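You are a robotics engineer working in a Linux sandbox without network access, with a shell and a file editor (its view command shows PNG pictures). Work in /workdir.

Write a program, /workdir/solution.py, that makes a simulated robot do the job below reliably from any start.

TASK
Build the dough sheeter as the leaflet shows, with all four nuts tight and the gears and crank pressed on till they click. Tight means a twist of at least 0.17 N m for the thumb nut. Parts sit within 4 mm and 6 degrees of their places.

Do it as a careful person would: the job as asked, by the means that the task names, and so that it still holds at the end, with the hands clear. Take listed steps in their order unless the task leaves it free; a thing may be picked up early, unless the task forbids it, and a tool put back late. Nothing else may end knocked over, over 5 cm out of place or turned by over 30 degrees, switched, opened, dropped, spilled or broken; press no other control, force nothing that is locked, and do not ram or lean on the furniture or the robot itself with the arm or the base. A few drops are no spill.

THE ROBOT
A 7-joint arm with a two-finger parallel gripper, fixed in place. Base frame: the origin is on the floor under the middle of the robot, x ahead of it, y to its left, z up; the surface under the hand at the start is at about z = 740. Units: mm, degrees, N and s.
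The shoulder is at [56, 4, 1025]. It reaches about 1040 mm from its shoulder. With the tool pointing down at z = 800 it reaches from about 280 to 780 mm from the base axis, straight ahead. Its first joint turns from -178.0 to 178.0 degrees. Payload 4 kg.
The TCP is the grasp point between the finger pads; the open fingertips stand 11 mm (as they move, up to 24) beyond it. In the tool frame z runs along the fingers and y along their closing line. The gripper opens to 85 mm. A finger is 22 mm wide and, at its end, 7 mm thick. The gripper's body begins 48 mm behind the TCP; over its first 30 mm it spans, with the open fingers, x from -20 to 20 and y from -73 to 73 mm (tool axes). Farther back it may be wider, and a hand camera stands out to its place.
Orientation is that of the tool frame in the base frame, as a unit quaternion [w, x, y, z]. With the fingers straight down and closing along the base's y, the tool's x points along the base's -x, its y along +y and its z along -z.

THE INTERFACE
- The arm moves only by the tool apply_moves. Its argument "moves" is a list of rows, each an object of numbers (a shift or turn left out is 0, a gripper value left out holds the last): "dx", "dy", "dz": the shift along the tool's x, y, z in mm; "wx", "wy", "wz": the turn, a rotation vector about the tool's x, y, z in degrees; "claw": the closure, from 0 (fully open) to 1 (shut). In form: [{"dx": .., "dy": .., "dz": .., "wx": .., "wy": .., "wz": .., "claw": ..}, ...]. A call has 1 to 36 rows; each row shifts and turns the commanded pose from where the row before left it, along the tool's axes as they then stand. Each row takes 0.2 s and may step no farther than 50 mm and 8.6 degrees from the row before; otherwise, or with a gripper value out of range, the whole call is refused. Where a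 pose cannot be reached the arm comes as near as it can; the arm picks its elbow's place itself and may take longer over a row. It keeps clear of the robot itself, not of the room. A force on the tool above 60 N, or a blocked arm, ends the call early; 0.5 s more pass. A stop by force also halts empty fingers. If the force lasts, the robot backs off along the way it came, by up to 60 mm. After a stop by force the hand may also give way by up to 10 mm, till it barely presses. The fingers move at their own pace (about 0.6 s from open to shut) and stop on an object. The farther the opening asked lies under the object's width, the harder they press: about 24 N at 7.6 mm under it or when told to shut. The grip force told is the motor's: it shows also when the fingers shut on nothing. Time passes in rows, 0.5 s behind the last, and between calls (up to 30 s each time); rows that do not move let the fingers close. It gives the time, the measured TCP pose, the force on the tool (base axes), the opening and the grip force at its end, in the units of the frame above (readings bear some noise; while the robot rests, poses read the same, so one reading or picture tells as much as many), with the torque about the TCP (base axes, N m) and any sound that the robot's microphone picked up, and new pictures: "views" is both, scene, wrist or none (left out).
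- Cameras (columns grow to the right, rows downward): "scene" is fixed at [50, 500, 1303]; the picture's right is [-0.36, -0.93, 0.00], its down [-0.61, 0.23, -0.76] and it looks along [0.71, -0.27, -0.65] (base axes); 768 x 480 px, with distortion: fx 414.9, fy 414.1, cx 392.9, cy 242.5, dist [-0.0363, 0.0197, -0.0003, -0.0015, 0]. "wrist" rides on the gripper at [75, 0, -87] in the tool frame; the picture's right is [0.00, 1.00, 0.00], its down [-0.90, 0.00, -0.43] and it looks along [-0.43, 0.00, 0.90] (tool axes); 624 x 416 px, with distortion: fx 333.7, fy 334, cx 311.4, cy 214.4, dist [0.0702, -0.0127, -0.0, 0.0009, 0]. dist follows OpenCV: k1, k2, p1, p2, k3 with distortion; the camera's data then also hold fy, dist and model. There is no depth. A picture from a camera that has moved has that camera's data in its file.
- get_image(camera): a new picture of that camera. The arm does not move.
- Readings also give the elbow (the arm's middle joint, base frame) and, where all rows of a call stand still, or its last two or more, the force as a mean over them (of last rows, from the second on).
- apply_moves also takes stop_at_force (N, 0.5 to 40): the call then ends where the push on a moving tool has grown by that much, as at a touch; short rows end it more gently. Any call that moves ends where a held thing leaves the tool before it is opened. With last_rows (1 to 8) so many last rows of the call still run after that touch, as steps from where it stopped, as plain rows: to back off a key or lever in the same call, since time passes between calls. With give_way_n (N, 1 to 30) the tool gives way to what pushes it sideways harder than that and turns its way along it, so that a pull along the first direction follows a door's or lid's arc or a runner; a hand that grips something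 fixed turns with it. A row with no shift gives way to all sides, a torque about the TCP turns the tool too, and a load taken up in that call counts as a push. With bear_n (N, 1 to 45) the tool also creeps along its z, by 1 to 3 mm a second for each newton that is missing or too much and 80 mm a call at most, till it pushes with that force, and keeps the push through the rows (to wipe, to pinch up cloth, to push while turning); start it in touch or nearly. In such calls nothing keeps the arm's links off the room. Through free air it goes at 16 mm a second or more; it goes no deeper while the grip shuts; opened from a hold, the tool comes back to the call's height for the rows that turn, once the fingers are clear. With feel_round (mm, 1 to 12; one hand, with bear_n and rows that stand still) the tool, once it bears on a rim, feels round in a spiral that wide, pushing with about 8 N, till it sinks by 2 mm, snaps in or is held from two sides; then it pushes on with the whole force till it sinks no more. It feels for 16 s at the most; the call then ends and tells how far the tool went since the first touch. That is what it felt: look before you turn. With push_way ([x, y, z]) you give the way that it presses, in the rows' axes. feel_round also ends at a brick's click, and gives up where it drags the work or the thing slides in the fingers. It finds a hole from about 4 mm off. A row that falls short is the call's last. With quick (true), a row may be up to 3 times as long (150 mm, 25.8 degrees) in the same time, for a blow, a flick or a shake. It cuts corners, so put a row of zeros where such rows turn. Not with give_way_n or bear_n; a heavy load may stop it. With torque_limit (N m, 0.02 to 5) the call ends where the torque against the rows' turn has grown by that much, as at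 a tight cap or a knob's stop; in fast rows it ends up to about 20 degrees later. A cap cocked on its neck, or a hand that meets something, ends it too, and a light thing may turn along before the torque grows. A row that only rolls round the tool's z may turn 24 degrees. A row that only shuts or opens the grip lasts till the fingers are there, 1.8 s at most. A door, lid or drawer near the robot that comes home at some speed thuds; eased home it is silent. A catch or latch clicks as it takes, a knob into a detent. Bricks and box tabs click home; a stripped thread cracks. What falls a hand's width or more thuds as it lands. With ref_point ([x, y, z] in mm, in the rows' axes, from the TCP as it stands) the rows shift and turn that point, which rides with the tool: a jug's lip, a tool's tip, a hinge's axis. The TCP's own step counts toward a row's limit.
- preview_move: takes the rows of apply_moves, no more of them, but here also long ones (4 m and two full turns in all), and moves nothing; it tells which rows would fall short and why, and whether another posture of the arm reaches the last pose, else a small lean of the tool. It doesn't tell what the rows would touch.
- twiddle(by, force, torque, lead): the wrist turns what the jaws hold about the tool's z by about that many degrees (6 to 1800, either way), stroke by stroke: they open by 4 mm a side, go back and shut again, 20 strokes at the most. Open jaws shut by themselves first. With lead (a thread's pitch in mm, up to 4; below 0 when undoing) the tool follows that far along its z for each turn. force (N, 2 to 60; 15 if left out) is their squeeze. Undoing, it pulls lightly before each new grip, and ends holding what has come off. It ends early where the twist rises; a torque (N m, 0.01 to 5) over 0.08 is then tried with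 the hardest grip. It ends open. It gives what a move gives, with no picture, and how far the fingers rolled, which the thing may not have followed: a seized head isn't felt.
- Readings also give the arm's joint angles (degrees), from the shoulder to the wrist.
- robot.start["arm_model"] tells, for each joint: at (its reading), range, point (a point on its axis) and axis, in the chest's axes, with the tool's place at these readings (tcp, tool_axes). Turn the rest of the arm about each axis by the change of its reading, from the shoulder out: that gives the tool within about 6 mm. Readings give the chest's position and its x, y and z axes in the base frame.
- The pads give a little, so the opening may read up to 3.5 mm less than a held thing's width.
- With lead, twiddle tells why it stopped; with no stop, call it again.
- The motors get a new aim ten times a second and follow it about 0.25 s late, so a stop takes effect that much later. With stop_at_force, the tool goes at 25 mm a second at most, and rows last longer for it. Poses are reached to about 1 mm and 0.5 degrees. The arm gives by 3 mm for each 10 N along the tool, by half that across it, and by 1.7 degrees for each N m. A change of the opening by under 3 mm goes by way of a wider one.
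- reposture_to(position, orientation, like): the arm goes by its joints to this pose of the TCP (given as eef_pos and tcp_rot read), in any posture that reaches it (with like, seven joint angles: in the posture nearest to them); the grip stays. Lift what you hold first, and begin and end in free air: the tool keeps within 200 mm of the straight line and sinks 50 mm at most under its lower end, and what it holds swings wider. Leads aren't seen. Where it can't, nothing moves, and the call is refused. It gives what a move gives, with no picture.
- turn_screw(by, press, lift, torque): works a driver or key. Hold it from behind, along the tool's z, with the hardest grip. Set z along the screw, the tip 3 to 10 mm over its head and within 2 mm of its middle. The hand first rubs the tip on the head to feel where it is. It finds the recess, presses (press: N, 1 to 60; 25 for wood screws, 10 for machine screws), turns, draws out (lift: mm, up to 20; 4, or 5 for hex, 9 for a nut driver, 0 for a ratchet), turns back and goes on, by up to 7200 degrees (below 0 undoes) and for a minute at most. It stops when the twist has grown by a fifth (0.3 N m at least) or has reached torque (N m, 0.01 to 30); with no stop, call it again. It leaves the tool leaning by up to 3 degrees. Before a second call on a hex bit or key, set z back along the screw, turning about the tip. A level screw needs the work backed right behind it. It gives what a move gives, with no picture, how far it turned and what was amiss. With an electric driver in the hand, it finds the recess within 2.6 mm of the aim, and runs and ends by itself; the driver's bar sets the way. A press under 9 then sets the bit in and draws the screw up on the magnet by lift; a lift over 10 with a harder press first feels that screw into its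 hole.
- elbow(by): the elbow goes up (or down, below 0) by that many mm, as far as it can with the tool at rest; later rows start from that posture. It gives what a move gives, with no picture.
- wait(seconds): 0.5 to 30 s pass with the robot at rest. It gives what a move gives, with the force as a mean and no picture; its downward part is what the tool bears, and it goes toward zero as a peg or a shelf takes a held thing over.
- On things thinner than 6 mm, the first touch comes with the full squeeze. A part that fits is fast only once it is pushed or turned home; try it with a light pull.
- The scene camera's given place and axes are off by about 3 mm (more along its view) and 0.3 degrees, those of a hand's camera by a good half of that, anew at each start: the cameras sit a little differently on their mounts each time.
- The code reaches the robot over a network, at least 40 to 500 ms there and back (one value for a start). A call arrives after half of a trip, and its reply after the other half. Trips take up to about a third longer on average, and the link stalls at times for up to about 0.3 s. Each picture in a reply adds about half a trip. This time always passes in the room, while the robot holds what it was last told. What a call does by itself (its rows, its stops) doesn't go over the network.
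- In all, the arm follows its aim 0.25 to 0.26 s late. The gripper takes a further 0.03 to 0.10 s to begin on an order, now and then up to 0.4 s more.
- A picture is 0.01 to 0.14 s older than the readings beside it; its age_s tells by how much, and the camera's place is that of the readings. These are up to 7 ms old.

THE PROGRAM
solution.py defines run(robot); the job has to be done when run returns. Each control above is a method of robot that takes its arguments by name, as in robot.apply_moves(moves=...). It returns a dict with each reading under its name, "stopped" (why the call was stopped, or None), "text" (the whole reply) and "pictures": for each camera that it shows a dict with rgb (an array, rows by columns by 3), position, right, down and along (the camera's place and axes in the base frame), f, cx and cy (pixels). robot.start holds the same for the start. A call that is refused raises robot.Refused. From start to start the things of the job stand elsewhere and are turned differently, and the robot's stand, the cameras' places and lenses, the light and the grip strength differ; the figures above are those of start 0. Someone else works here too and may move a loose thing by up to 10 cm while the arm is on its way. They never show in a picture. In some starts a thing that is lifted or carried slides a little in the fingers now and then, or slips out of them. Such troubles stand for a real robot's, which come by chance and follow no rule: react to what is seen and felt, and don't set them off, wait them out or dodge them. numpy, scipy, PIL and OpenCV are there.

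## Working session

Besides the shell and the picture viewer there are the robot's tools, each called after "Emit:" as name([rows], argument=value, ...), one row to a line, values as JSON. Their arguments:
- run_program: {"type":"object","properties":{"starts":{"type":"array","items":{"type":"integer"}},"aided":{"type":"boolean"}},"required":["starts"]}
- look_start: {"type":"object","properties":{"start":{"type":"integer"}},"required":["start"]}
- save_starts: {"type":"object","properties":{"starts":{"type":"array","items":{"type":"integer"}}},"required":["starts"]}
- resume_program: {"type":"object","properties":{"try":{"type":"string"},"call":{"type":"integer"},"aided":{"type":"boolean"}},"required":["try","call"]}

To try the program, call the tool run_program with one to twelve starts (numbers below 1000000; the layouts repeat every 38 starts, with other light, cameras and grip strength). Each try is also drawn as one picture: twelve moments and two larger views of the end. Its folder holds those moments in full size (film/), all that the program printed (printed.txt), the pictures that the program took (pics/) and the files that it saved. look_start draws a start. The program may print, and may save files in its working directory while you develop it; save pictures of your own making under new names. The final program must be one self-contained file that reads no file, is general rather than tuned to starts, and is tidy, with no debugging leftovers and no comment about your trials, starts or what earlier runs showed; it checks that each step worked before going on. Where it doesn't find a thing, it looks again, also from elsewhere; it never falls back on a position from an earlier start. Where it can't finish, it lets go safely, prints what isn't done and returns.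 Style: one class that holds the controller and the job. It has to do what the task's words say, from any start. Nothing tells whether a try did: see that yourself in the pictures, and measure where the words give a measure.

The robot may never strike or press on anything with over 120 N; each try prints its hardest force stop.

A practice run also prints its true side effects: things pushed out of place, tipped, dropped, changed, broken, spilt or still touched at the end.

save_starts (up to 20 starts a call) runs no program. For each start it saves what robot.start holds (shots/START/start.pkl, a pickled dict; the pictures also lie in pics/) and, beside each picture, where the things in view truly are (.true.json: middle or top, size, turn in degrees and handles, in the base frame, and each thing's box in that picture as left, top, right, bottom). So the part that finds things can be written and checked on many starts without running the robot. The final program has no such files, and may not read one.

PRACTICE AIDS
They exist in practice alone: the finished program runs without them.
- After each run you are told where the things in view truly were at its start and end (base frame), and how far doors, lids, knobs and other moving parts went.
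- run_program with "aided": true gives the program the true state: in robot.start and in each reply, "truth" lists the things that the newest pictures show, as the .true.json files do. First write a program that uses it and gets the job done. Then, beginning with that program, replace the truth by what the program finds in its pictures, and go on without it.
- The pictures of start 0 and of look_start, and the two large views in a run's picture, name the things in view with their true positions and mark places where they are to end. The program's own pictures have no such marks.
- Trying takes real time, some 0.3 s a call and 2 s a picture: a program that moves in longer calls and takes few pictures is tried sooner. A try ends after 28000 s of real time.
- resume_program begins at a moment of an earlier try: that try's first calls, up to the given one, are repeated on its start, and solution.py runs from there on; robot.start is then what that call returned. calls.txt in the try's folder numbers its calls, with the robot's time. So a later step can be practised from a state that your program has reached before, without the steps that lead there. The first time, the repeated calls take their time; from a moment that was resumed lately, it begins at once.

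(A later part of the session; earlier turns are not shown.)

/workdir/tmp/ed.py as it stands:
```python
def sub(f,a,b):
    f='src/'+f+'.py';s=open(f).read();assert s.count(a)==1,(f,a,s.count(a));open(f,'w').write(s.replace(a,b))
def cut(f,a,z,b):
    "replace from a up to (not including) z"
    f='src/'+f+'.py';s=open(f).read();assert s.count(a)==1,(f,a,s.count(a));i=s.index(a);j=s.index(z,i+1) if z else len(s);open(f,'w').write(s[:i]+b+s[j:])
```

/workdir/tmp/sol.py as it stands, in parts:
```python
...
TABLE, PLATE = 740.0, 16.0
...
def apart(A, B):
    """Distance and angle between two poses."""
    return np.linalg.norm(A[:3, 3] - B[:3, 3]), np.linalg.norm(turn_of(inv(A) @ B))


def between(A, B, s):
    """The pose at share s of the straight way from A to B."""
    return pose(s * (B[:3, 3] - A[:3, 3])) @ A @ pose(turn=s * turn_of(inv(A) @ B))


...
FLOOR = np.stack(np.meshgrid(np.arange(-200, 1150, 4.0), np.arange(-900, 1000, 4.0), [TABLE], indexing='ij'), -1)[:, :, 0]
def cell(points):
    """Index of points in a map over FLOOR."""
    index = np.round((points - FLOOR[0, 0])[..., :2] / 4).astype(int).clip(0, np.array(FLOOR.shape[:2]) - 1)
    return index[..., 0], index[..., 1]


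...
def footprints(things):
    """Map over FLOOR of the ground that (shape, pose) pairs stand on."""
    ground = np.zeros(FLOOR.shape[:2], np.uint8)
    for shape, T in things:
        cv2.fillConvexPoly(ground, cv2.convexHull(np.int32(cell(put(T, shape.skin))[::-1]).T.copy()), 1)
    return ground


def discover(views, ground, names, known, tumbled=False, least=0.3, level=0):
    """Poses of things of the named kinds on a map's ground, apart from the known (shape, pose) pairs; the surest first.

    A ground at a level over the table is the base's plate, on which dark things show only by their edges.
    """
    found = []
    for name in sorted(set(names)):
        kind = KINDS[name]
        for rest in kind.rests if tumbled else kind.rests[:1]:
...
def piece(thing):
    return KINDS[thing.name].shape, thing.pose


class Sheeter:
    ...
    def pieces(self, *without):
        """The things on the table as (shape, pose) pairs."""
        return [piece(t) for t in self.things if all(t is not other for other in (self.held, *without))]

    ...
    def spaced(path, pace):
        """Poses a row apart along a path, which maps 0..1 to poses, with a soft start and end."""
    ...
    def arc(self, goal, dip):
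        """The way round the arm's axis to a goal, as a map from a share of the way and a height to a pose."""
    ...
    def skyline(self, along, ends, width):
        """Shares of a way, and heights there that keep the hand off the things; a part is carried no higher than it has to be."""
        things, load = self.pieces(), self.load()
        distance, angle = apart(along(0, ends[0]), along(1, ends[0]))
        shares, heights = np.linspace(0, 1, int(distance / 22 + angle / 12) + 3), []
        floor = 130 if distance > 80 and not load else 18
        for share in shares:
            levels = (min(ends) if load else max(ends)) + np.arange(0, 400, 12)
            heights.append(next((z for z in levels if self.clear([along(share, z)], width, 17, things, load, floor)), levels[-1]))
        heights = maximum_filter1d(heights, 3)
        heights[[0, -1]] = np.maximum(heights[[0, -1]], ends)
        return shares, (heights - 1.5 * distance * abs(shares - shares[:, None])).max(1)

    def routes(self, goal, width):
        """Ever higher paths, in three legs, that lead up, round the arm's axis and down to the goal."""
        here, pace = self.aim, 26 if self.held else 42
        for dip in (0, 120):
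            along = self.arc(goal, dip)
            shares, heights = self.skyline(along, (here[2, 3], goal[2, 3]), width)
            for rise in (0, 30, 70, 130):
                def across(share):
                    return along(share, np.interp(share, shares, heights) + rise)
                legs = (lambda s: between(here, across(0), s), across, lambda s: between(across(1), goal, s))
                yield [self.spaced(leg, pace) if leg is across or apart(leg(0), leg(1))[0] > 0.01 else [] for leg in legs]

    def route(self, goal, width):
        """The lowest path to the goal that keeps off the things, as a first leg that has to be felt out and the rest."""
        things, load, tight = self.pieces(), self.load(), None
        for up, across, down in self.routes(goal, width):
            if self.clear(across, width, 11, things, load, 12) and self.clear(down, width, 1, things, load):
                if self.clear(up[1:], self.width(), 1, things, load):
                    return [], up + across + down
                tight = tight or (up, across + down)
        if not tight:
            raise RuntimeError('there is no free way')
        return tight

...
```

```bash
cd /workdir && cat src/e_look.py src/z_dev.py make.py
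```

```text
    # Finding things

    def viewpoint(self, point, distance, twist, lean=0):
        """Pose of the tool from which the camera sees a point in the middle of its picture."""
        offset = point[:2] - self.shoulder[:2]
        T = at(yaw=np.degrees(np.arctan2(offset[1], offset[0]))) @ pose(turn=-lean * Y) @ at(yaw=twist) @ DOWN
        return self.reachable(pose(point - put(T @ self.camera, distance * Z)) @ T)

    def can_look(self, T):
        return self.strain(T) < np.inf and self.clear([T], 85, 15, self.pieces(), floor=60) and self.open_above(T, 85, self.pieces())

    def best_view(self, thing, view):
        """A new picture from the side that shows the most of a thing; `view` is any picture of the hand's camera."""
        def in_sight(T):
            sight = Item(**{**vars(view), 'pose': T @ self.camera, 'hand': [(fingers(85), T)]})
            return len(edges_of(sight, [piece(thing)], self.pieces(thing))[0])
        poses = [self.viewpoint(thing.pose[:3, 3], distance, twist) for distance in (230, 290) for twist in range(-150, 151, 30)]
        poses = [T for T in poses if self.can_look(T)]
        if poses:
            self.travel(max(poses, key=lambda T: in_sight(T) * (1 - apart(T, self.aim)[1] / 900)))
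        return self.view()

    def views_of(self, point, distance, twists):
        """Pictures of a point from those of several sides that the hand can get to."""
        views, radius = [], np.linalg.norm(point[:2] - self.shoulder[:2])
        for twist in sorted(twists, reverse=self.polar(self.aim)[5] > 0):
            for extra in (0, 60, 120):
                T = self.viewpoint(point, distance + extra, twist, np.clip((radius - 540) / 9, 0, 40))
                if self.can_look(T):
                    self.travel(T)
                    views.append(self.view())
                    break
        return views

    def views_of_base(self):
        return self.views_of(put(self.base.pose, (0, -15, 70)), 330, (-120, 0, 120))

    def sweep(self, radius, height, lean, azimuths):
        """Pictures from an arc round the arm, high over everything."""
        views = []
        for azimuth in azimuths:
            eye = at(*self.shoulder[:2], height, azimuth) @ pose((radius, 0, 0), -lean * Y) @ DOWN
            T = self.reachable(eye @ inv(self.camera))
            if self.table is None and not views:
                self.reposture(T)
            self.travel(T)
            views.append(self.view())
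        return views

    def missing(self):
        """Names of the parts that are neither on the table, as far as known, nor in the hand or the sheeter."""
        names = [s.name for s in self.steps]
        for thing in self.things:
            if thing.name in names:
                names.remove(thing.name)
        return names

    def add(self, views, names, ground, **options):
        """Takes note of those of the named things that the pictures show on a part of the table or of the base's plate."""
        known = self.pieces(*(t for t in self.things if t.name == 'rack'))
        found = discover(views, ground if options.get('level') else ground * (1 - footprints(known)), names, known, **options)
        self.things += [Item(name=name, pose=T, seated=False) for name, T, _ in found]
        if found: LOG('found', *(f'{n}:{T[:3, 3].round()}:{T[2, :3].round()}:{m:.2f}' for n, T, m in found)) #DEV
        return bool(found)

    def add_missing(self, views, ground, **options):
        """Looks for the missing parts in the pictures; the large ones first, as they hide the small ones."""
        for low, high in ((70, 999), (0, 50), (50, 70)):
            names = [n for n in self.missing() if (low <= KINDS[n].shape.radius < high) and n != 'crank' or n == 'crank' and low == 50]
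            self.add(views, names, ground, **options)

    def survey(self):
        """Finds the table, the leaflet, the base and all parts, and the camera's true place on the hand."""
        views = self.sweep(550, 1170, 0, range(-64, 100, 14))
        self.table = table_top(views)
        leaflet = leaflet_pose(views, self.table)
        if leaflet is not None:
            leaflet = fit(views, [(KINDS['leaflet'].shape, leaflet)], [], leaflet, LYING, (8, 6, 4, 3))[0] @ leaflet
            self.things.append(Item(name='leaflet', pose=leaflet, seated=False))
            x, y, _ = np.moveaxis(put(inv(leaflet), FLOOR), -1, 0)
            self.table[(abs(x) < 220) & (y > -4)] = 0
        if not self.add(views, ['base'], self.table):
            views += self.sweep(480, 1130, 15, range(85, -60, -14))
            if not self.add(views, ['base'], self.table):
                raise RuntimeError('the base is not in sight')
        self.base = self.things[-1]
        self.base.seated, self.last_seen = True, self.base.pose[:3, 3]
        views += self.views_of_base()
        self.correction = calibrate(views, [piece(self.base)])
        self.find_base(views)
        self.add(views, [n for n in self.missing() if 'roller' in n], self.table)
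        rollers = [t.pose[:3, 3] for t in self.things if 'roller' in t.name]
        if rollers:
            views += self.views_of(np.mean(rollers, axis=0), 300, (0,))
            self.things = [t for t in self.things if 'roller' not in t.name]
        self.add_missing(views, self.table)
        if self.missing():
            views += self.sweep(560, 1100, 22, range(85, -60, -18))
            self.add_missing(views, self.table)
        rollers = [t.pose for t in self.things if 'roller' in t.name]
        if len(rollers) == 2:
            self.things.append(Item(name='rack', pose=at(*(rollers[0] + rollers[1])[:2, 3] / 2, TABLE, yaw_of(rollers[0])), seated=False))
        self.correction = calibrate(views, [piece(t) for t in (self.base, *self.loose())])
        self.find_base(views)
        LOG('correction', self.correction[:3, 3], turn_of(self.correction), 'missing', self.missing()) #DEV

    def surroundings(self, *without):
        """All that can hide the given things, the part in the hand included."""
        return self.pieces(*without) + [(shape, self.tool() @ T) for shape, T in self.load()]

    def move_base(self, motion):
        for thing in self.built():
            thing.pose = motion @ thing.pose

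    def find_base(self, views):
        """Follows the base, and what is built on it, to where the pictures show it; tells whether they do."""
        best = 0.25, None
        for reaches in ((5, 3, 2, 2, 2), (14, 10, 7, 5, 3, 2, 2)):
            motion, found, seen = fit(views, [piece(t) for t in self.built()], self.surroundings(*self.built()), self.base.pose, LYING, reaches)
            LOG('base', (motion @ self.base.pose - self.base.pose)[:2, 3], f'{yaw_of(motion):.2f} found {found:.2f} of {seen:.0f}') #DEV
            if found > best[0] + 0.07:
                best = found, motion
            if found > 0.45:
                break
        if best[1] is not None:
            self.move_base(best[1])
        return best[1] is not None

    def regain_base(self):
        """Finds the base from several sides, also if it has been moved far."""
        views = self.views_of_base()
        if not self.find_base(views):
            for _, T, _ in discover(views, self.table, ['base'], self.pieces(*self.built()), least=0.15):
                self.move_base(T @ inv(self.base.pose))
            if not self.find_base(views):
                raise RuntimeError('the base is not in sight')

    def find_again(self, part, views):
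        """Whether the pictures show a loose part about where it is believed to be; its pose is refined if so."""
        kind, others, spot = KINDS[part.name], self.surroundings(part), pose(part.pose[:3, 3] * (1, 1, 0))
        options = [judge(views, kind, part.pose, others), *guesses(views, kind, inv(spot) @ part.pose, spot, [(0, -4, 4)], others)]
        merit, T = max(options, key=lambda option: option[0] - 0.03 * (option is not options[0]))
        LOG('again', part.name, (T - part.pose)[:2, 3], f'{yaw_of(T @ inv(part.pose)):.2f} merit', np.array([o[0] for o in options])) #DEV
        if merit > 0.36:
            part.pose = T
        return merit > 0.36

    def forget(self, part):
        self.things = [t for t in self.things if t is not part]
        self.last_seen = part.pose[:3, 3]

    def lose(self):
        """Takes note that the part has left the hand."""
        self.held.pose = self.tool() @ self.grasp.grip
        self.forget(self.held)
        name, self.held = self.held.name, None
        raise RuntimeError(f'the {name} slipped out')

    def search(self):
        """Looks for the missing parts round the place where one was last seen, on the base, and all over the table."""
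        point = np.r_[self.last_seen[:2], TABLE]
        views = self.views_of(point, 360, (-70, 70))
        self.pick_out(views, self.table * (np.linalg.norm(FLOOR - point, axis=2) < 220))
        for sweep in ((550, 1170, 0, range(-64, 100, 14)), (560, 1100, 22, range(85, -60, -18))):
            if self.missing():
                views += self.sweep(*sweep)
                self.pick_out(views, self.table.copy())
            if self.missing():
                around = self.views_of_base()
                self.find_base(around)
                self.pick_out(around + views, footprints([piece(self.base)]), PLATE)
                views += around

    def pick_out(self, views, ground, level=0):
        """Finds missing parts, however they lie, on a piece of ground, and makes sure of each from close by."""
        for _ in range(2):
            count = len(self.things)
            self.add_missing(views, ground, tumbled=True, level=level)
            for thing in self.things[count:]:
                close = self.views_of(thing.pose[:3, 3], 230, (-60, 60))
                distance = np.linalg.norm(FLOOR[..., :2] - thing.pose[:2, 3], axis=2)
                if close:
                    self.things = [t for t in self.things if t is not thing]
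                    around = ground * (distance < KINDS[thing.name].shape.radius + 30)
                    self.add(close, [thing.name], around, tumbled=True, least=0.43, level=level)
                ground[distance < 20] = 0


import pickle, time, traceback, base64, zlib
from PIL import Image
np.set_printoptions(suppress=True, precision=2, linewidth=200)
class Log:
    def __init__(s): s.f=None;s.calls=0;s.n=0;s.t0=time.time();s.me=None;s.said=[];s.i=-1
    def __call__(s,*a):
        if s.f is None: s.f=open('log.txt','w')
        print(f"[{s.calls} {s.me.reply['time'] if s.me else 0:.0f}s {time.time()-s.t0:.0f}r]",*[x.replace('\n',' | ') if isinstance(x,str) else x for x in a],file=s.f,flush=True)
        if a[0]=='TROUBLE': s.said.append(f'{s.i}:{str(a[1])[-60:]}'.replace('the ',''))
    def move(s,me,n,width,o):
        r=me.reply;e=me.tool();known=('time','eef_pos','tcp_rot','force','mean force','moment','gripper_width','finger_force','joint angles','elbow','joints allow','chest')
        extra=' | '.join(l for l in r['text'].split('\n') if not l.startswith(known))
        extra=extra.replace('the force on the tool changed by as much as was asked','FORCE').replace("the commanded pose now lies on the row's line, as far along as the tool got",'')
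        o=' '.join(f'{k[:4]}={v}' for k,v in o.items() if k!='push_way')
        s('   mv',n,'' if width is None else f'w{width:.0f}',o or '',e[:3,3].round(1),'e',(e-me.aim)[:3,3].round(1),f'{apart(e,me.aim)[1]:.1f}','F',r['force'],'M',r['moment'],'w',r['gripper_width'],'q',[round(r['joint angles'][i]) for i in(2,3,4,5,6)],extra)
    def picture(s,tag,v,pieces,others):
        im=cv2.resize(np.uint8(v.rgb),None,fx=1.5,fy=1.5,interpolation=cv2.INTER_CUBIC)
        P,_=edges_of(v,list(pieces),list(others))
        for p in (project(v,put(inv(v.pose),P))+.5)*1.5-.5: cv2.circle(im,(int(p[0]*16),int(p[1]*16)),12,(0,255,0),-1,cv2.LINE_AA,4)
        Image.fromarray(im).save(f'v{s.calls:03d}_{s.i:02d}_{tag}.jpg',quality=88)
    def dump(s,me,tag):
        pickle.dump((s.calls,{k:v for k,v in vars(me).items() if k not in('robot','steps','table','reply')},{k:v for k,v in me.reply.items() if k!='pictures'}),open(f'd{s.calls:03d}_{s.i:02d}_{tag}.pkl','wb'))
    def final(s,me):
        s.i=20;s('STEP 20 end')
        for v in me.views_of(put(me.base.pose,(60,-20,80)),300,(-120,0,120)): s.picture('end',v,[piece(t) for t in me.built()],[])
    def save(s,me,st):
        s.i=i=[k for k,t in enumerate(me.steps) if t is st][0]
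        if me.steps[i].part: return
        s('STEP',i,me.steps[i].name)
        pickle.dump((s.calls,{k:v for k,v in vars(me).items() if k not in('robot','reply','steps')},[t.part for t in me.steps]),open(f'state{i:02d}.pkl','wb'))
        if i>=STOP: raise SystemExit
    def resume(s,me):
        if not STATE: return False
        s.calls,d,parts=pickle.loads(zlib.decompress(base64.b64decode(STATE)));vars(me).update(d)
        for t,p in zip(me.steps,parts): t.part=p
        return True
LOG=Log()
class Counted:
    def __init__(s,r): s.r=r;s.start=r.start;s.Refused=r.Refused
    def __getattr__(s,k):
        f=getattr(s.r,k)
        def g(**kw):
            o=f(**kw);LOG.calls+=1
            return o
        return g
def run(robot):
    if STATE and 'wrist' not in (robot.start.get('pictures') or {}) or STATE and 'arm_model' not in robot.start:
        me=Sheeter.__new__(Sheeter);me.robot=Counted(robot);me.reply=robot.start;me.steps=leaflet_steps()
    else: me=Sheeter(Counted(robot))
    LOG.me=me
    try:
        if 'experiment' in globals(): LOG.resume(me);experiment(me)
        else: me.run()
    except SystemExit: pass
    except Exception: LOG(traceback.format_exc());print(traceback.format_exc()[-250:])
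    print('step',LOG.i,'real',round(time.time()-LOG.t0),'; '.join(LOG.said)[-300:])
"""make.py [final] [stop=N] [resume=runs/X:step] [exp=file]"""
import sys,glob,pickle,base64,zlib,re
a=dict(x.split('=') if '=' in x else (x,1) for x in sys.argv[1:])
fs=[f for f in sorted(glob.glob('/workdir/src/*.py')) if 'z_dev' not in f];s=''.join(open(f).read() for f in fs)
if 'final' in a:
    s=re.sub(r'( +)if not LOG.resume\(self\): #DEV\n +',r'\1',s)
    s=''.join(l for l in s.splitlines(True) if '#DEV' not in l)
else:
    st=''
    if 'resume' in a:
        d,i=a['resume'].split(':');raw=open(f'{d}/state{int(i):02d}.pkl','rb').read();st=base64.b64encode(zlib.compress(raw)).decode();print('call',pickle.loads(raw)[0])
    s+=f"\nSTOP={a.get('stop',99)}\nSTATE={st!r}\nSKIP={a.get('skip','').replace('_',' ').split(',')!r}\n"+open('/workdir/src/z_dev.py').read()
    if 'exp' in a: s+=open(a['exp']).read()
compile(s,'solution.py','exec');open(a.get('out','/workdir/solution.py'),'w').write(s)
```

```bash
cd /workdir && sed -n 1,250p src/f_job.py
```

```text
    # Choosing a grip

    def way(self, step):
        return self.base.pose[:3, :3] @ step.way

    def effort(self, T, lean):
        """Cost of holding the tool in a pose; infinite if it leans farther than allowed."""
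        angle = np.degrees(np.arccos(np.clip(-T[2, 2], -1, 1)))
        return np.inf if angle > lean + 0.5 else angle / 10 + self.strain(T)

    def takings(self, name, place):
        """For each grip that the arm reaches on a part at a place, the ways to take it as (cost, a pose that looks the same)."""
        alike = place @ np.array(KINDS[name].same)
        for grip in KINDS[name].grips:
            ways = [(self.effort(T @ grip.pose, 53), T) for T in alike[(alike @ grip.pose)[:, 2, 2] < -0.6]]
            ways = [way for way in ways if way[0] < np.inf]
            if ways:
                yield grip, ways

    def mountings(self, step):
        """The grips, and the turns of the part, with which the arm reaches a step's seat; the easiest first."""
        options, back = [], pose(-self.way(step) * (step.travel + step.gap))
        for spin, grip in product(step.spins, KINDS[step.name].grips):
            T = self.base.pose @ step.seat @ spin @ grip.pose
            if T[2, 2] < -0.6 and not grip.rough and self.effort(T, step.lean) < np.inf:
                options.append(Item(cost=grip.cost + 1.5 * self.effort(T, step.lean) + self.strain(back @ T), grip=grip, spin=spin))
        return sorted((option for option in options if option.cost < np.inf), key=lambda option: option.cost)

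    def can_take(self, part, place, grip):
        """The opening with which the hand can come down to a grip on a part at a place; None if it cannot."""
        T, own, others = place @ grip.pose, [(KINDS[part.name].shape, place)], self.pieces(part)
        for room in (16, 9) if self.clear([T], grip.width, 2, others) else ():
            path = [T, T @ at(z=-20), T @ at(z=-45)]
            if self.clear(path, grip.width + room, 3, others) and self.clear(path, grip.width + room, 1, own):
                return min(grip.width + room, 85) if self.open_above(self.hover(T), 85, others + own) else None
        return None

    def can_mount(self, step, spin, grip, things):
        """How far short of the seat the hand has to let go with a grip; None if the things keep it from mounting the part so."""
        T, way = self.base.pose @ step.seat @ spin @ grip.pose, self.way(step)
        for short in range(0, step.short + 1, 2):
            last = pose(-way * short) @ T
            if self.clear([last, pose(-way * 12) @ last, last @ at(z=-35)], grip.width + 7, 1.5, things):
                load, first = [(KINDS[step.name].shape, inv(grip.pose))], pose(-way * (step.travel + step.gap)) @ T
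                return short if self.open_above(first, grip.width, things, load) and self.clear([self.hover(last)], 85, 3, things) else None
        return None

    def plan(self, part, step):
        """The easiest grip with which a part can be both taken and mounted."""
        ways = {id(grip): found for grip, found in self.takings(part.name, part.pose)}
        options = [(mounting.cost + cost, mounting, T) for mounting in self.mountings(step) for cost, T in ways.get(id(mounting.grip), ())]
        shorts, openings = {}, {}
        for _, mounting, T in sorted(options, key=lambda option: option[0]):
            grip, key = mounting.grip, (id(mounting.grip), id(T))
            if id(mounting) not in shorts:
                shorts[id(mounting)] = self.can_mount(step, mounting.spin, grip, self.pieces(part))
            if shorts[id(mounting)] is not None:
                if key not in openings:
                    openings[key] = self.can_take(part, T, grip)
                if openings[key]:
                    return Item(**vars(grip), opening=openings[key], same=inv(part.pose) @ T, spin=mounting.spin, short=shorts[id(mounting)])
        return None

    def comfort(self, part):
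        """Map over FLOOR of how good a place is for a part: open, within easy reach and away from the sheeter."""
        room = 4 * cv2.distanceTransform(self.table * (1 - footprints(self.pieces(part))), cv2.DIST_L2, 5) - KINDS[part.name].shape.radius
        radius = np.linalg.norm(FLOOR[..., :2] - self.shoulder[:2], axis=2)
        yard = np.linalg.norm(FLOOR - put(self.base.pose, (40, 0, 0)), axis=2)
        return np.minimum(room, 70) - np.maximum(abs(radius - 480), 80) / 2 + np.minimum(yard, 300) / 4, room

    def free_spots(self, part):
        """Good places on the table for a part, the best first."""
        merit, room = self.comfort(part)
        merit = np.where(room < 10, -np.inf, merit - np.linalg.norm(FLOOR - part.pose[:3, 3], axis=2) / 15)
        for _ in range(4):
            if merit.max() > -np.inf:
                spot = FLOOR.reshape(-1, 3)[merit.argmax()]
                merit[np.linalg.norm(FLOOR - spot, axis=2) < 80] = -np.inf
                yield spot

    def can_right(self, name, place):
        """Whether a part that lies at a place can be set upright with one grip."""
        goals = KINDS[name].rests[:1] + KINDS[name].props
        return any((goal @ grip.pose)[2, 2] < -0.6 for grip, _ in self.takings(name, place) for goal in goals)

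    def plan_place(self, part, grip, rest, spots):
        """A place at one of the spots where the hand can set a part down in a given way, fit for what comes next."""
        final = any(rest is goal for goal in KINDS[part.name].rests[:1] + KINDS[part.name].props)
        for spot in spots:
            places = [(self.strain(T @ grip.pose), T) for T in (at(*spot, yaw) @ rest for yaw in range(0, 360, 20))]
            for strain, place in sorted(places, key=lambda option: option[0]):
                if strain < np.inf and self.can_take(part, place, grip) and (final or self.can_right(part.name, place)):
                    return place
        return None

    def plan_shift(self, part):
        """A grip and a place to set a part down so that it stands upright within easy reach, or comes nearer to that."""
        kind, spots, takings = KINDS[part.name], list(self.free_spots(part)), list(self.takings(part.name, part.pose))
        for rest in kind.rests[:1] + kind.props + kind.rests[1:]:
            fitting = [(grip, ways) for grip, ways in takings if (rest @ grip.pose)[2, 2] < -0.6 and self.clear([at(z=TABLE) @ rest @ grip.pose], grip.width + 9, 1, [])]
            options = [(grip.cost + cost - 6 * (rest @ grip.pose)[2, 2], grip, T) for grip, ways in fitting for cost, T in ways]
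            for _, grip, T in sorted(options, key=lambda option: option[0]):
                opening = self.can_take(part, T, grip)
                place = opening and self.plan_place(part, grip, rest, spots)
                if place is not None:
                    return Item(**vars(grip), opening=opening, same=inv(part.pose) @ T, place=place)
        return None

    def plan_nudge(self, part):
        """The pose from which the shut fingers can slide a part to a better place, and their shift."""
        shape, others, merit = KINDS[part.name].shape, self.pieces(part), self.comfort(part)[0]
        middle, bottom = put(part.pose, shape.bulk).mean(0), put(part.pose, shape.skin)[:, 2].min()
        outward, edge = unit((middle - self.shoulder) * (1, 1, 0)), 4 * cv2.distanceTransform(self.table, cv2.DIST_L2, 5)
        ways = [way for way in (put(at(yaw=yaw), X) for yaw in range(0, 360, 15)) if edge[cell(middle + 70 * way)] > 45]
        for way in sorted(ways, key=lambda way: -merit[cell(middle + 70 * way)]):
            if clearance([(shape, pose(way * s + 3 * Z) @ part.pose) for s in (20, 45, 70)], others, 0.5) < 0.5:
                continue
            for lean, across, back in product((0, 0.35, 0.7, 1, -0.35), (way, -way, cross(Z, way), cross(way, Z)), range(16, 90, 8)):
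                T = frame(np.r_[middle[:2], bottom] - back * way, lean * outward - Z, across) @ at(z=-fingertip(0))
                T = at(z=bottom + 3 - put(T, fingers(0).skin)[:, 2].min()) @ T
                path = [pose(way * s) @ T for s in np.linspace(0, back + 55, 5)]
                if (self.strain(T) + self.strain(path[-1]) < np.inf and self.clear([T, T @ at(z=-20), T @ at(z=-45)], 0, 4, self.pieces())
                        and self.clear(path, 0, 2, others) and self.open_above(self.hover(T), 85, self.pieces())):
                    return T, way * (back + 55)
        return None

    # Taking and setting down

    def take(self, part, choose):
        """Looks at a part from close above, grips it as `choose` plans, and lifts it."""
        for _ in range(3):
            grasp, before = choose(), part.pose
            if grasp is None:
                raise RuntimeError(f'there is no grip on the {part.name}')
            self.travel(self.hover(part.pose @ grasp.same @ grasp.pose))
            view = self.view()
            seen = self.find_again(part, [view])
            LOG.picture('take', view, [piece(part)], self.pieces(part)) #DEV
            if not seen:
                self.forget(part)
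                raise RuntimeError(f'the {part.name} is not where it was')
            if apart(before, part.pose)[0] < 3:
                break
        part.pose = grasp.origin = part.pose @ grasp.same
        self.close_on(part, grasp)
        self.glide(self.reachable(at(z=24) @ self.aim), 12)

    def close_on(self, part, grasp):
        """Comes down from just above a part and grips it."""
        goal = part.pose @ grasp.pose
        LOG('grasp', part.name, self.polar(goal), 'opening', grasp.opening, grasp.pose[:3, 3]) #DEV
        above = np.clip(fingertip(grasp.width) - put(inv(grasp.pose), KINDS[part.name].shape.skin)[:, 2].min() + 8, 20, 45)
        self.glide(goal @ at(z=-above), 25, width=grasp.opening)
        self.settle(goal @ at(z=-above), 1.5)
        blocked = self.glide(goal, 5, stop_at_force=10) and apart(goal, self.tool())[0] > 2.5
        if not blocked:
            self.set_width(0)
        if blocked or not -4.5 < self.width() - grasp.width < 3 or self.width() < 1:
            self.set_width(grasp.opening)
            self.back_off()
            raise RuntimeError(f'the fingers missed the {part.name}')
        grasp.grip = inv(self.tool()) @ part.pose
        grasp.grip[1, 3] = inv(grasp.pose)[1, 3]
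        self.held, self.grasp = part, grasp

    def let_go(self, room):
        self.relax()
        part, self.held = self.held, None
        part.pose = self.tool() @ self.grasp.grip
        self.set_width(min(self.grasp.width + room, 85))

    def set_down(self, place):
        part, goal = self.held, place @ inv(self.grasp.grip)
        self.travel(self.reachable(at(z=26) @ goal))
        self.glide(at(z=12) @ goal, 5, stop_at_force=4)
        self.glide(at(z=-6) @ goal, 1.5, stop_at_force=4)
        self.let_go(9)
        part.pose = place
        self.back_off()

    def put_away(self):
        """Sets the part in the hand down on the table."""
        part, grip = self.held, Item(pose=inv(self.grasp.grip), width=self.grasp.width)
        part.pose, spots = self.tool() @ self.grasp.grip, list(self.free_spots(part))
        for rest in KINDS[part.name].rests:
            place = self.plan_place(part, grip, rest, spots)
            if place is not None:
                return self.set_down(place)
        self.set_down(self.grasp.origin)

    def nudge(self, part, start, shift):
        """Slides a part along with the shut fingers, and looks where it has gone."""
        LOG('nudge', part.name, self.polar(start), shift) #DEV
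        self.travel(self.hover(start))
        self.glide(start @ at(z=-45), 25, width=0)
        if not self.glide(start, 5, stop_at_force=6):
            self.push(unit(shift), np.linalg.norm(shift), 5, 8)
            self.glide(pose(-4 * unit(shift)) @ self.aim, 5)
        self.back_off()
        self.forget(part)
        self.search()

    def shift(self, part):
        """Gets a part to a better place, or else the nearest neighbour that may keep the fingers from it."""
        for thing in sorted(self.loose(), key=lambda t: apart(t.pose, part.pose)[0])[:3]:
            if self.plan_shift(thing):
                self.take(thing, lambda: self.plan_shift(thing))
                return self.set_down(self.grasp.place)
            nudge = self.plan_nudge(thing)
            if nudge:
                return self.nudge(thing, *nudge)
        raise RuntimeError(f'there is no grip on the {part.name}')

    # Making room

    def mounting(self, step):
        """The easiest mounting that the things which cannot be moved allow."""
        fixed = self.pieces(*self.loose())
        return next((m for m in self.mountings(step) if self.can_mount(step, m.spin, m.grip, fixed) is not None), None)

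    def make_room(self, part, step):
        """Does one thing towards a part's being mountable: moves what is in the way, the sheeter, or the part itself."""
        mounting = self.mounting(step)
        if mounting is None:
            shift = self.plan_drag()
            swept = [(KINDS['base'].shape, pose(share * shift) @ self.base.pose) for share in (0.5, 1)]
            blocking = [t for t in self.loose() if clearance(swept, [piece(t)], 15) < 15]
            return self.shift(blocking[0]) if blocking else self.drag(shift)
        blocking = [t for t in self.loose() if t is not part and self.can_mount(step, mounting.spin, mounting.grip, [piece(t)]) is None]
        self.shift(blocking[0] if blocking else part)

    def plan_drag(self):
        """The shortest shift of the sheeter on the table that gives the hand room for the steps that are left."""
        fixed, shape = self.pieces(*self.built(), *self.loose()), KINDS['base'].shape
        for distance, angle in product((10, 30, 55, 85, 120, 160), (180, 135, 225, 90, 270)):
            way = put(at(yaw=yaw_of(self.base.pose) + angle), X)
            end = pose(way * (distance + 12)) @ self.base.pose
            if self.table[cell(put(end, shape.skin))].all() and clearance([(shape, end)], fixed, 8) >= 8:
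                self.move_base(pose(way * distance))
                roomy = all(self.mounting(step) for step in self.steps if not step.part)
                self.move_base(pose(-way * distance))
                if roomy:
                    return way * (distance + 12)
        raise RuntimeError('there is no room round the sheeter')

    def drag(self, shift):
        """Slides the sheeter over the table by its upper roller, or else by a cheek or a rod ahead of its middle."""
        LOG('drag', shift) #DEV
        options = []
```

```bash
cd /workdir && sed -n 250,500p src/f_job.py
```

```text
        options = []
        for handle in self.built():
            for grip, ways in self.takings(handle.name, handle.pose) if handle.name in ('steel roller', 'cheek', 'base') else ():
                for cost, T in ways:
                    ahead, aside = (put(T @ grip.pose, 12 * Z) - put(self.base.pose, -25 * Y)) @ np.c_[unit(shift), cross(Z, unit(shift))]
                    cost += grip.cost + self.strain(pose(shift) @ T @ grip.pose) + abs(aside) / 10 - ahead / 40
                    options.append((cost - 10 * (handle.name == 'steel roller'), handle, grip, T))
        for cost, handle, grip, T in sorted(options, key=lambda option: option[0]):
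            opening = cost < np.inf and not grip.rough and self.can_take(handle, T, grip)
            if opening:
                break
        else:
            raise RuntimeError('there is no grip on the sheeter')
        self.travel(self.hover(T @ grip.pose))
        self.close_on(Item(name=handle.name, pose=T), Item(**vars(grip), opening=opening))
        self.held, start = None, self.tool()
        for _ in range(2):
            rest = shift - (self.tool() - start)[:3, 3] * (1, 1, 0)
            if np.linalg.norm(rest) > 4:
                self.push(unit(rest), np.linalg.norm(rest), 4, 40)
        self.relax()
        self.move_base(pose((self.tool() - start)[:3, 3] * (1, 1, 0)))
        self.set_width(opening)
        self.back_off()
        self.regain_base()

    # Mounting

    def find_in_hand(self, view):
        """Measures how the part sits between the fingers; tells whether it has slid."""
        shape, tool, others = KINDS[self.held.name].shape, self.tool(), self.pieces()
        T, pivot = tool @ self.grasp.grip, tool @ at(z=12)
        motion, found, usual = fit([view], [(shape, T)], others, pivot, (1, 0.5, 0.15, 0.1, 0.15, 0.3), (5, 3, 2, 2))
        options = [(found + 0.09, motion @ T)]
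        LOG('in hand', (inv(pivot) @ motion @ pivot)[:3, 3], turn_of(inv(pivot) @ motion @ pivot), f'found {found:.2f}') #DEV
        pitched = [pivot @ pose(turn=pitch * Y) @ inv(pivot) @ T for pitch in range(-24, 25, 3)]
        for guess in (T, scan([view], shape, pitched, grid(12, 1.5)[:, (0, 2, 1)] @ tool[:3, :3].T, 3)[0]):
            motion, found, seen = fit([view], [(shape, guess)], others, pivot, (3, 0.5, 3, 0.3, 3, 0.5), (10, 6, 4, 3, 2, 2))
            options.append((found * min(1, seen / (usual + 1)) ** 0.5 - apart(T, motion @ guess)[1] / 200, motion @ guess))
            m = inv(pivot) @ motion @ guess @ inv(T) @ pivot; LOG('  wide', m[:3, 3], turn_of(m), f'found {found:.2f} merit {options[-1][0]:.2f}') #DEV
        best = max(options, key=lambda option: option[0])[1]
        LOG.picture('hand', view, [(shape, best)] + [piece(t) for t in self.built()], []) #DEV
        self.grasp.grip = inv(tool) @ best
        distance, angle = apart(best, options[0][1])
        return distance > 2 or angle > 2

    def seat(self, step):
        return self.base.pose @ step.seat @ self.grasp.spin

    def locate_seat(self, step, view):
        """The part's seat in the room, as the part that receives it really sits."""
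        if not self.find_base([view]):
            raise RuntimeError('the base is not where it was')
        seat = self.seat(step)
        host = min((t for t in self.built() if t.name == step.host), key=lambda t: apart(t.pose, seat)[0])
        mouth = seat[:3, 3] + self.way(step) * ((KINDS[step.name].shape.skin @ step.way).max() - step.travel)
        motion, found, seen = fit([view], [piece(host)], self.surroundings(host), pose(mouth),
                                  (0.7, 0.7, 0.4 if step.snaps else 0.02, 0.02, 0.02, 0.3), (3, 2, 2), 45)
        LOG('host', host.name, (inv(seat) @ motion @ seat)[:3, 3], turn_of(motion), f'found {found:.2f} of {seen:.0f}') #DEV
        return motion @ seat

    def remaining(self, step, seat):
        """How far the part in the hand still is from its seat."""
        return (seat - self.tool() @ self.grasp.grip)[:3, 3] @ self.way(step)

    def line_up(self, step):
        """Brings the part in the hand just before its host, and gives its seat in the room."""
        back = -self.way(step)
        for _ in range(3):
            goal = pose(back * (step.travel + step.gap)) @ self.seat(step) @ inv(self.grasp.grip)
            if apart(goal, self.aim)[0] > 4:
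                self.travel(goal)
            view = self.view()
            LOG.dump(self, 'hand') #DEV
            if not self.find_in_hand(view):
                break
            LOG('TROUBLE', 'slid') #DEV
            self.grasp.short = self.can_mount(step, self.grasp.spin, Item(pose=inv(self.grasp.grip), width=self.grasp.width - 4), self.pieces())
            if self.grasp.short is None or self.strain(self.seat(step) @ inv(self.grasp.grip)) == np.inf:
                raise RuntimeError(f'the {step.name} has slid too far in the fingers')
        seat = self.locate_seat(step, view)
        goal = pose(back * (step.travel + 3)) @ seat @ inv(self.grasp.grip)
        self.glide(goal, 10, stop_at_force=10)
        self.settle(goal)
        return seat

    def insert(self, step, seat):
        """Slides the part in the hand to its seat by touch; tells whether it got as far as the hand can bring it."""
        way, clicks = self.way(step), self.clicks
        enough = max(self.grasp.short, step.thread) + 2
        if self.push(way, 10, 1.5, 7) and self.remaining(step, seat) > max(step.travel - 4.5, enough):
            self.send([self.aim] * 3, bear_n=8, feel_round=3, push_way=(way @ self.aim[:3, :3]).tolist())
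            self.relax()
        LOG('entered', self.remaining(step, seat) - step.travel) #DEV
        if self.remaining(step, seat) > enough + 7:
            self.push(way, self.remaining(step, seat) - enough - 3, 5, 10)
        for force in (7, 10, 13):
            if not step.thread or self.remaining(step, seat) > enough:
                self.push(way, self.remaining(step, seat) + 1.5 + force / 2, 1.5, force)
            LOG('seated', self.remaining(step, seat), (inv(seat) @ self.tool() @ self.grasp.grip)[:3, 3]) #DEV
            if self.clicks > clicks if step.snaps else self.remaining(step, seat) < enough:
                return True
            self.relax()
            if self.remaining(step, seat) > step.travel - 4.5:
                break
        return False

    def tighten(self, step, seat):
        """Runs a nut down its rod with the hand centred on it; tells whether the twist rose to well over tight."""
        centred = at(z=2) @ seat @ self.grasp.pose
        for _ in range(24):
            start = frame(centred[:3, 3], centred[:3, 2], self.aim[:3, 1])
            turn = self.reply['joint angles'][6] - 75
            self.send([start @ at(yaw=turn * share) for share in np.linspace(0, 1, int(abs(turn) / 22) + 2)])
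            self.reply = self.robot.twiddle(by=150, force=15, torque=0.25, lead=1)
            self.aim = self.tool()
            LOG.move(self, 0, None, {}) #DEV
            if 'torque asked for' in self.reply['text']:
                return True
        return False

    def weigh_seat(self, step, part, views):
        """How well the pictures show a part on the way to its seat, and how far short of it."""
        kind, way, others = KINDS[part.name], self.way(step), self.pieces(part)
        if step.snaps:
            part.pose = scan(views, kind.shape, [part.pose @ turn for turn in turns(X, 5)], np.zeros((1, 3)), 3)[0]
        best = -1, 0
        for short in np.arange(0, step.travel, 4):
            T = pose(-way * short) @ part.pose
            motion, found, seen = fit(views, [(kind.shape, T)], others, T, np.r_[0.5 + 1.5 * abs(way @ T[:3, :3]), 0.7, 0.7, 0.7], (4, 3, 2, 2))
            merit = found * likeness(views, kind, motion @ T, others)
            if merit > best[0] + 0.05:
                best = merit, (part.pose - motion @ T)[:3, 3] @ way
                LOG('check', part.name, f'{best[1]:.1f} found {found:.2f} {merit:.2f} of {seen:.0f}') #DEV
            if best[0] > 0.5:
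                break
        return best

    def inspect(self, step, part):
        """How far short of its seat the pictures show a part that was let go; None if they do not show it."""
        views = [self.view()]
        self.find_base(views)
        merit, short = self.weigh_seat(step, part, views)
        if merit < 0.45 or short > 3:
            views.append(self.best_view(part, views[0]))
            self.find_base(views)
            merit, short = self.weigh_seat(step, part, views)
        LOG.picture('check', views[-1], [piece(part)], self.pieces(part)) #DEV
        return short if merit > 0.3 else None

    def mount(self, step):
        """Puts the part in the hand in its place, and makes sure that it is there."""
        part, grasp, way = self.held, self.grasp, self.way(step)
        for attempt in range(4):
            seat = self.line_up(step)
            home = self.insert(step, seat)
            deep = self.remaining(step, seat) < max(step.travel - 9 if attempt else 0, min(step.travel - 4.5, 6)) and not step.snaps
            if home or deep or self.push(-way, step.travel + step.gap - self.remaining(step, seat), 4, 12):
                break
            LOG('TROUBLE', 'stuck') #DEV
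        else:
            raise RuntimeError(f'the {step.name} does not go in')
        for _ in range(3):
            self.let_go(7)
            part.pose, part.seated = seat, True
            tight = not step.thread or self.tighten(step, seat)
            self.back_off()
            short = self.inspect(step, part)
            if short is None:
                break
            if short < 3 and tight:
                step.part = part
                return
            LOG('TROUBLE', f'short {short:.1f}') #DEV
            seat, part.pose = self.seat(step), pose(-way * short) @ self.seat(step)
            self.travel(self.hover(part.pose @ grasp.pose))
            self.close_on(part, grasp)
            self.push(way, short + 5, 1.5, 14)
        if self.held:
            self.let_go(7)
            self.back_off()
        self.forget(part)
        raise RuntimeError(f'the {step.name} is not in its place')

    # The job

    def build(self, step):
        """Works at a step till it is done, putting right what goes wrong on the way."""
        troubles = []
        for _ in range(16):
            try:
                if self.held:
                    self.put_away()
                    self.regain_base()
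                if step.name in self.missing() or troubles and self.missing():
                    self.search()
                parts = [t for t in self.loose() if t.name == step.name]
                if not parts:
                    raise RuntimeError(f'no {step.name} is in sight')
                part = min(parts, key=lambda t: apart(t.pose, self.base.pose @ step.seat)[0])
                if self.plan(part, step):
                    self.take(part, lambda: self.plan(part, step))
                    self.mount(step)
                    return
                self.make_room(part, step)
            except (RuntimeError, ValueError, self.robot.Refused) as error:
                LOG('TROUBLE', error if type(error) is RuntimeError else traceback.format_exc()[-700:]) #DEV
                troubles.append(str(error))
                if troubles.count(str(error)) > 3:
                    raise RuntimeError(error) from error
        raise RuntimeError(f'the {step.name} cannot be brought to its place')

    def finish(self):
        """Sets down what is still held and takes the hand clear."""
        if self.held:
            try:
                self.put_away()
            except RuntimeError:
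                self.push(-Z, self.aim[2, 3] - TABLE, 5, 5)
                if self.held:
                    self.let_go(12)
        self.glide(self.reachable(at(z=max(20, 1080 - self.aim[2, 3])) @ self.aim), 25)

    def run(self):
        try:
            if not LOG.resume(self): #DEV
                self.survey()
            for step in self.steps:
                LOG.save(self, step) #DEV
                if step.name in SKIP or step.part: continue #DEV
                self.build(step)
            LOG.final(self) #DEV
        except (RuntimeError, self.robot.Refused) as trouble:
            print(f'Stopped, as {trouble}. Not mounted:', ', '.join(step.name for step in self.steps if not step.part))
        self.finish()


def run(robot):
    Sheeter(robot).run()
```

```bash
cd /workdir && cat tmp/plan3.py tmp/ed.py tmp/seg.sh tmp/st.py; ls runs | tail -15
```

```text
exec(open('tmp/st.py').read())
def dry(me,show=False):
    notes=[];prof=[]
    def goto(T):
        me.aim=T;q=me.posture(T);me.reply=dict(me.reply,gripper_width=me.grasp.width if me.held else 85);me.reply['joint angles']=list(q)
    def travel(goal):
        t0=time.time();tight,free=me.route(goal,me.width())
        if me.held:
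            sh,U=me.load()[0];P=tight+free
            prof.append((me.held.name,[(put(T@U,sh.skin)[:,2].min()-TABLE) for T in P],[(4*cv2.distanceTransform(me.table,cv2.DIST_L2,5))[cell((T@U)[:3,3])] for T in P],time.time()-t0))
            if tight: notes.append('tight '+me.held.name)
            bad=[T for T in P if me.posture(T)[3]>143 or me.posture(T)[5]>115]
            if bad: notes.append(f'strain {me.held.name} {len(bad)}')
        goto(goal)
    def take(p,g):
        travel(me.hover(p.pose@g.same@g.pose));T=p.pose@g.same@g.pose;g.grip=inv(g.pose);me.held,me.grasp=p,g;goto(me.reachable(at(z=24)@T))
    def shift(part):
        for thing in sorted(me.loose(), key=lambda t: apart(t.pose, part.pose)[0])[:3]:
            g=me.plan_shift(thing)
            if g:
                notes.append(f'[shift {thing.name} {me.polar(thing.pose@g.same@g.pose)[[1,3,4]].round()} to {g.place[:2,3]}]');take(thing,g);travel(me.reachable(at(z=26)@g.place@g.pose));thing.pose=g.place;me.held=None;goto(me.hover(g.place@g.pose));return
            n=me.plan_nudge(thing)
            if n: notes.append(f'[nudge {thing.name} {me.polar(n[0])[[1,3,4,5]].round()} {n[1].round()}]');thing.pose=pose(unit(n[1])*70)@thing.pose;return
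        raise RuntimeError('no grip')
    class Done(Exception): pass
    def drag(v):
        def close_on(h,g): notes.append(f'[drag {v.round()} by {h.name} {put(inv(me.base.pose)@h.pose@g.pose,12*Z).round()}]');raise Done
        me.close_on=close_on;me.travel=travel
        try: Sheeter.drag(me,v)
        except Done: me.move_base(pose(v))
    me.shift,me.drag=shift,drag;goto(me.aim)
    for st in me.steps:
        if st.part: continue
        t0=time.time()
        for k in range(8):
            loose=[t for t in me.loose() if t.name==st.name]
            if not loose: notes.append('MISSING '+st.name);break
            p=min(loose,key=lambda t:apart(t.pose,me.base.pose@st.seat)[0]);g=me.plan(p,st)
            try:
                if g:
                    seat=me.base.pose@st.seat@g.spin;take(p,g);travel(pose(-me.way(st)*(st.travel+st.gap))@seat@g.pose)
                    p.pose=seat;p.seated=True;st.part=p;me.held=None;goto(me.hover(seat@g.pose));break
                me.make_room(p,st)
            except RuntimeError as e: notes.append(f'FAIL {st.name} {e}');me.held=None;break
        else: notes.append('LOOP '+st.name)
        if time.time()-t0>10: notes.append(f'{st.name} {time.time()-t0:.0f}s')
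    if show:
        for n,h,e,t in prof: print(n[:8],f'{t:.1f}s edge{min(e):.0f}',' '.join(f'{x:.0f}' for x in h))
    return ' '.join(notes)
if __name__=='__main__':
    for s in sys.argv[1:]:
        if s!='-v': print(s[5:],dry(load(s,0),'-v' in sys.argv),flush=True)
def sub(f,a,b):
    f='src/'+f+'.py';s=open(f).read();assert s.count(a)==1,(f,a,s.count(a));open(f,'w').write(s.replace(a,b))
def cut(f,a,z,b):
    "replace from a up to (not including) z"
    f='src/'+f+'.py';s=open(f).read();assert s.count(a)==1,(f,a,s.count(a));i=s.index(a);j=s.index(z,i+1) if z else len(s);open(f,'w').write(s[:i]+b+s[j:])
#!/bin/bash
# seg.sh run start from to
awk -v a=$3 -v b=$4 '{c=substr($1,2)+0; if(c>=a&&c<=b)print}' runs/$1_start$2/log.txt | sed -E 's/ [0-9]+s [0-9]+r\] +/] /; s/ q \[[^]]*\]//; s/ M \[[^]]*\]//; s/  +/ /g' | cut -c1-${5:-190}
import subprocess;subprocess.run('python3 make.py out=tmp/sol.py',shell=True)
exec(open('/workdir/dev.py').read());exec(compile(open('tmp/sol.py').read(),'tmp/sol.py','exec'))
def load(d,i):
    s=int(d.split('start')[-1])%38;st=pickle.load(open(f'shots/{s}/start.pkl','rb'));me=Sheeter(Item(start=st))
    c,v,parts=pickle.load(open(f'{d}/state{i:02d}.pkl','rb'));vars(me).update(v)
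    for t,p in zip(me.steps,parts): t.part=p
    return me
016_start31
016_start35
016_start4
017_start0
017_start11
017_start15
017_start16
017_start20
017_start26
017_start29
017_start31
017_start33
017_start36
017_start37
017_start9
```

```bash
cd /workdir && export OMP_NUM_THREADS=1 && cat > tmp/e1.py <<'EOF'
exec(open('tmp/ed.py').read())
cut('d_arm','    def routes(self','    def route(self','''    def hazard(self, along, shares, heights):
        """How much could go wrong on a way if the part fell: from high up, near the table's edge or into the sheeter."""
        points = np.array([(along(share, z) @ self.grasp.grip)[:3, 3] for share, z in zip(shares, heights)])
        drop, edge = points[:, 2] - TABLE, room_in(self.table)[cell(points)]
        over = footprints([piece(self.base)])[cell(points)]
        return np.linalg.norm(np.gradient(points, axis=0), axis=1) @ (30 + drop + 4 * np.maximum(drop + 25 - edge, 0) + 300.0 * over)

    def routes(self, goal, width):
        """Paths, in three legs, that lead up, round the arm's axis and down to the goal; the safest for a held part first."""
        here, pace = self.aim, 26 if self.held else 42
        arcs = (self.arc(goal, dip) for dip in (0, 120, 60, -70, -140))
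        ways = ((along, *self.skyline(along, (here[2, 3], goal[2, 3]), width)) for along in arcs)
        for along, shares, heights in sorted(ways, key=lambda way: self.hazard(*way)) if self.held else ways:
            for rise in (0, 30, 70, 130):
                def across(share):
                    return along(share, np.interp(share, shares, heights) + rise)
                legs = (lambda s: between(here, across(0), s), across, lambda s: between(across(1), goal, s))
                yield [self.spaced(leg, pace) if leg is across or apart(leg(0), leg(1))[0] > 0.01 else [] for leg in legs]

''')
sub('d_arm','heights - 1.5 * distance','heights - 2.2 * distance')
sub('c_see','def discover(views','''def room_in(ground):
    """Map over FLOOR of the distance to the rim of a map's ground."""
    return 4 * cv2.distanceTransform(ground, cv2.DIST_L2, 5)


def discover(views''')
sub('f_job','room = 4 * cv2.distanceTransform(self.table * (1 - footprints(self.pieces(part))), cv2.DIST_L2, 5) -','room = room_in(self.table * (1 - footprints(self.pieces(part)))) -')
sub('f_job','4 * cv2.distanceTransform(self.table, cv2.DIST_L2, 5)','room_in(self.table)')
EOF
python3 tmp/e1.py && time python3 tmp/plan3.py -v runs/017_start11 | cut -c1-200
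```

```text
cheek 1.6s edge148 28 42 56 60 60 58 36 36 36 36 39 61 84 93 116 139 163 180 180 180 180 179
cheek 1.7s edge172 24 24 24 24 25 40 60 60 60 60 55 36 36 41 61 84 106 129 152 179 180 180 180 180 179
bronze b 2.3s edge72 28 42 56 60 60 59 69 82 94 84 69 69 60 38 33 42 58 58 58 59 59 53 30 27 26
bronze b 1.9s edge148 24 24 24 24 24 24 24 24 24 29 36 54 76 99 122 145 168 180 180 180 180 180 175 158 153
bronze b 0.2s edge180 24 24 24 24 24 24 24 24 26 26
bronze b 2.3s edge112 27 38 51 60 60 60 60 60 49 36 47 66 85 107 128 140 163 180 180 180 180 175 158 153
white ro 3.3s edge220 32 41 62 83 100 102 101 78 93 114 137 160 174 178 186 186 186 186 182 166 143 120 97 81 77
gap bloc 2.5s edge72 26 32 42 48 48 48 48 57 80 103 126 149 173 180 180 180 180 180 175 158 153
gap bloc 0.3s edge114 24 23 23 22 22 22 22 22 22 22 23 25 26
gap bloc 2.6s edge112 25 27 44 60 60 60 60 60 53 36 36 48 59 80 92 116 138 156 180 180 180 180 175 158 153
steel ro 4.5s edge181 33 43 64 84 105 126 147 168 174 174 174 174 174 174 186 186 186 186 181 165 141 124 120
top bear 2.9s edge80 24 24 35 36 54 75 97 119 142 165 180 180 180 180 180 175 158 153
top bear 2.2s edge144 26 34 36 36 36 36 36 36 50 71 93 115 138 161 180 180 180 180 180 175 158 153
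cap bar 3.1s edge76 24 24 24 36 36 36 36 36 39 55 78 100 123 145 166 180 180 180 180 180 179
cap bar 3.7s edge92 24 24 24 24 24 24 24 24 24 24 24 24 24 39 62 87 107 130 153 177 180 180 180 180 179
thumb nu 2.8s edge146 24 28 36 36 47 67 90 112 133 154 178 180 180 180 180 179
thumb nu 3.9s edge36 24 24 24 24 24 24 24 24 24 24 36 36 36 44 67 90 114 129 152 175 192 192 192 192 192 190 181 179
thumb nu 2.6s edge92 24 24 24 24 24 24 24 24 24 24 24 24 24 24 24 24 36 53 78 101 121 140 169 180 180 180 180 179
thumb nu 0.3s edge96 24 24 24 24 24 24 24 24 24 24 24 24 26
thumb nu 4.1s edge116 24 24 24 24 24 24 24 24 24 34 53 76 100 121 138 144 138 162 184 192 192 183 180 179
white ge 2.1s edge60 24 24 23 23 23 27 48 59 59 62 79 102 124 132 132 132 127 109 83 58 40 35
black ge 4.4s edge104 26 34 36 36 36 36 36 36 36 36 36 48 70 92 114 122 132 132 132 128 114 95 81 77
crank 3.7s edge36 27 38 50 53 53 53 53 53 53 53 53 53 53 53 53 53 54 59 64 63 63 63 62 62 62 61 56 51 52 55 61 69 77 84 90 96 103 109 116 121 122 119 107 95 92
feed bri 4.8s edge168 24 24 35 36 36 42 67 91 115 138 162 188 192 192 192 192 192 192 192 192 187 171 148 124 101 77 53 37 33
017_start11 [shift bronze bearing [301.   5.   9.] to [404. 416.]] [shift bronze bearing [685.   4.  -9.] to [420. 428.]] [shift gap block [703.  14. -14.] to [420. 428.]] [shift thumb nut [701.  -3. 
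real	2m9.169s
user	2m6.197s
sys	0m0.441s
```

```bash
cd /workdir && ls runs | sed 's/.*start//' | sort -n | uniq | tr '\n' ' '; echo; ls runs | grep -E '^01[2-7]' | sed 's/.*start//' | sort -n | uniq | tr '\n' ' '; python3 make.py
```

```text
0 2 4 5 8 9 11 12 13 14 15 16 20 26 29 31 33 35 36 37 
0 2 4 8 9 11 12 13 15 16 20 26 29 31 33 35 36 37 
```

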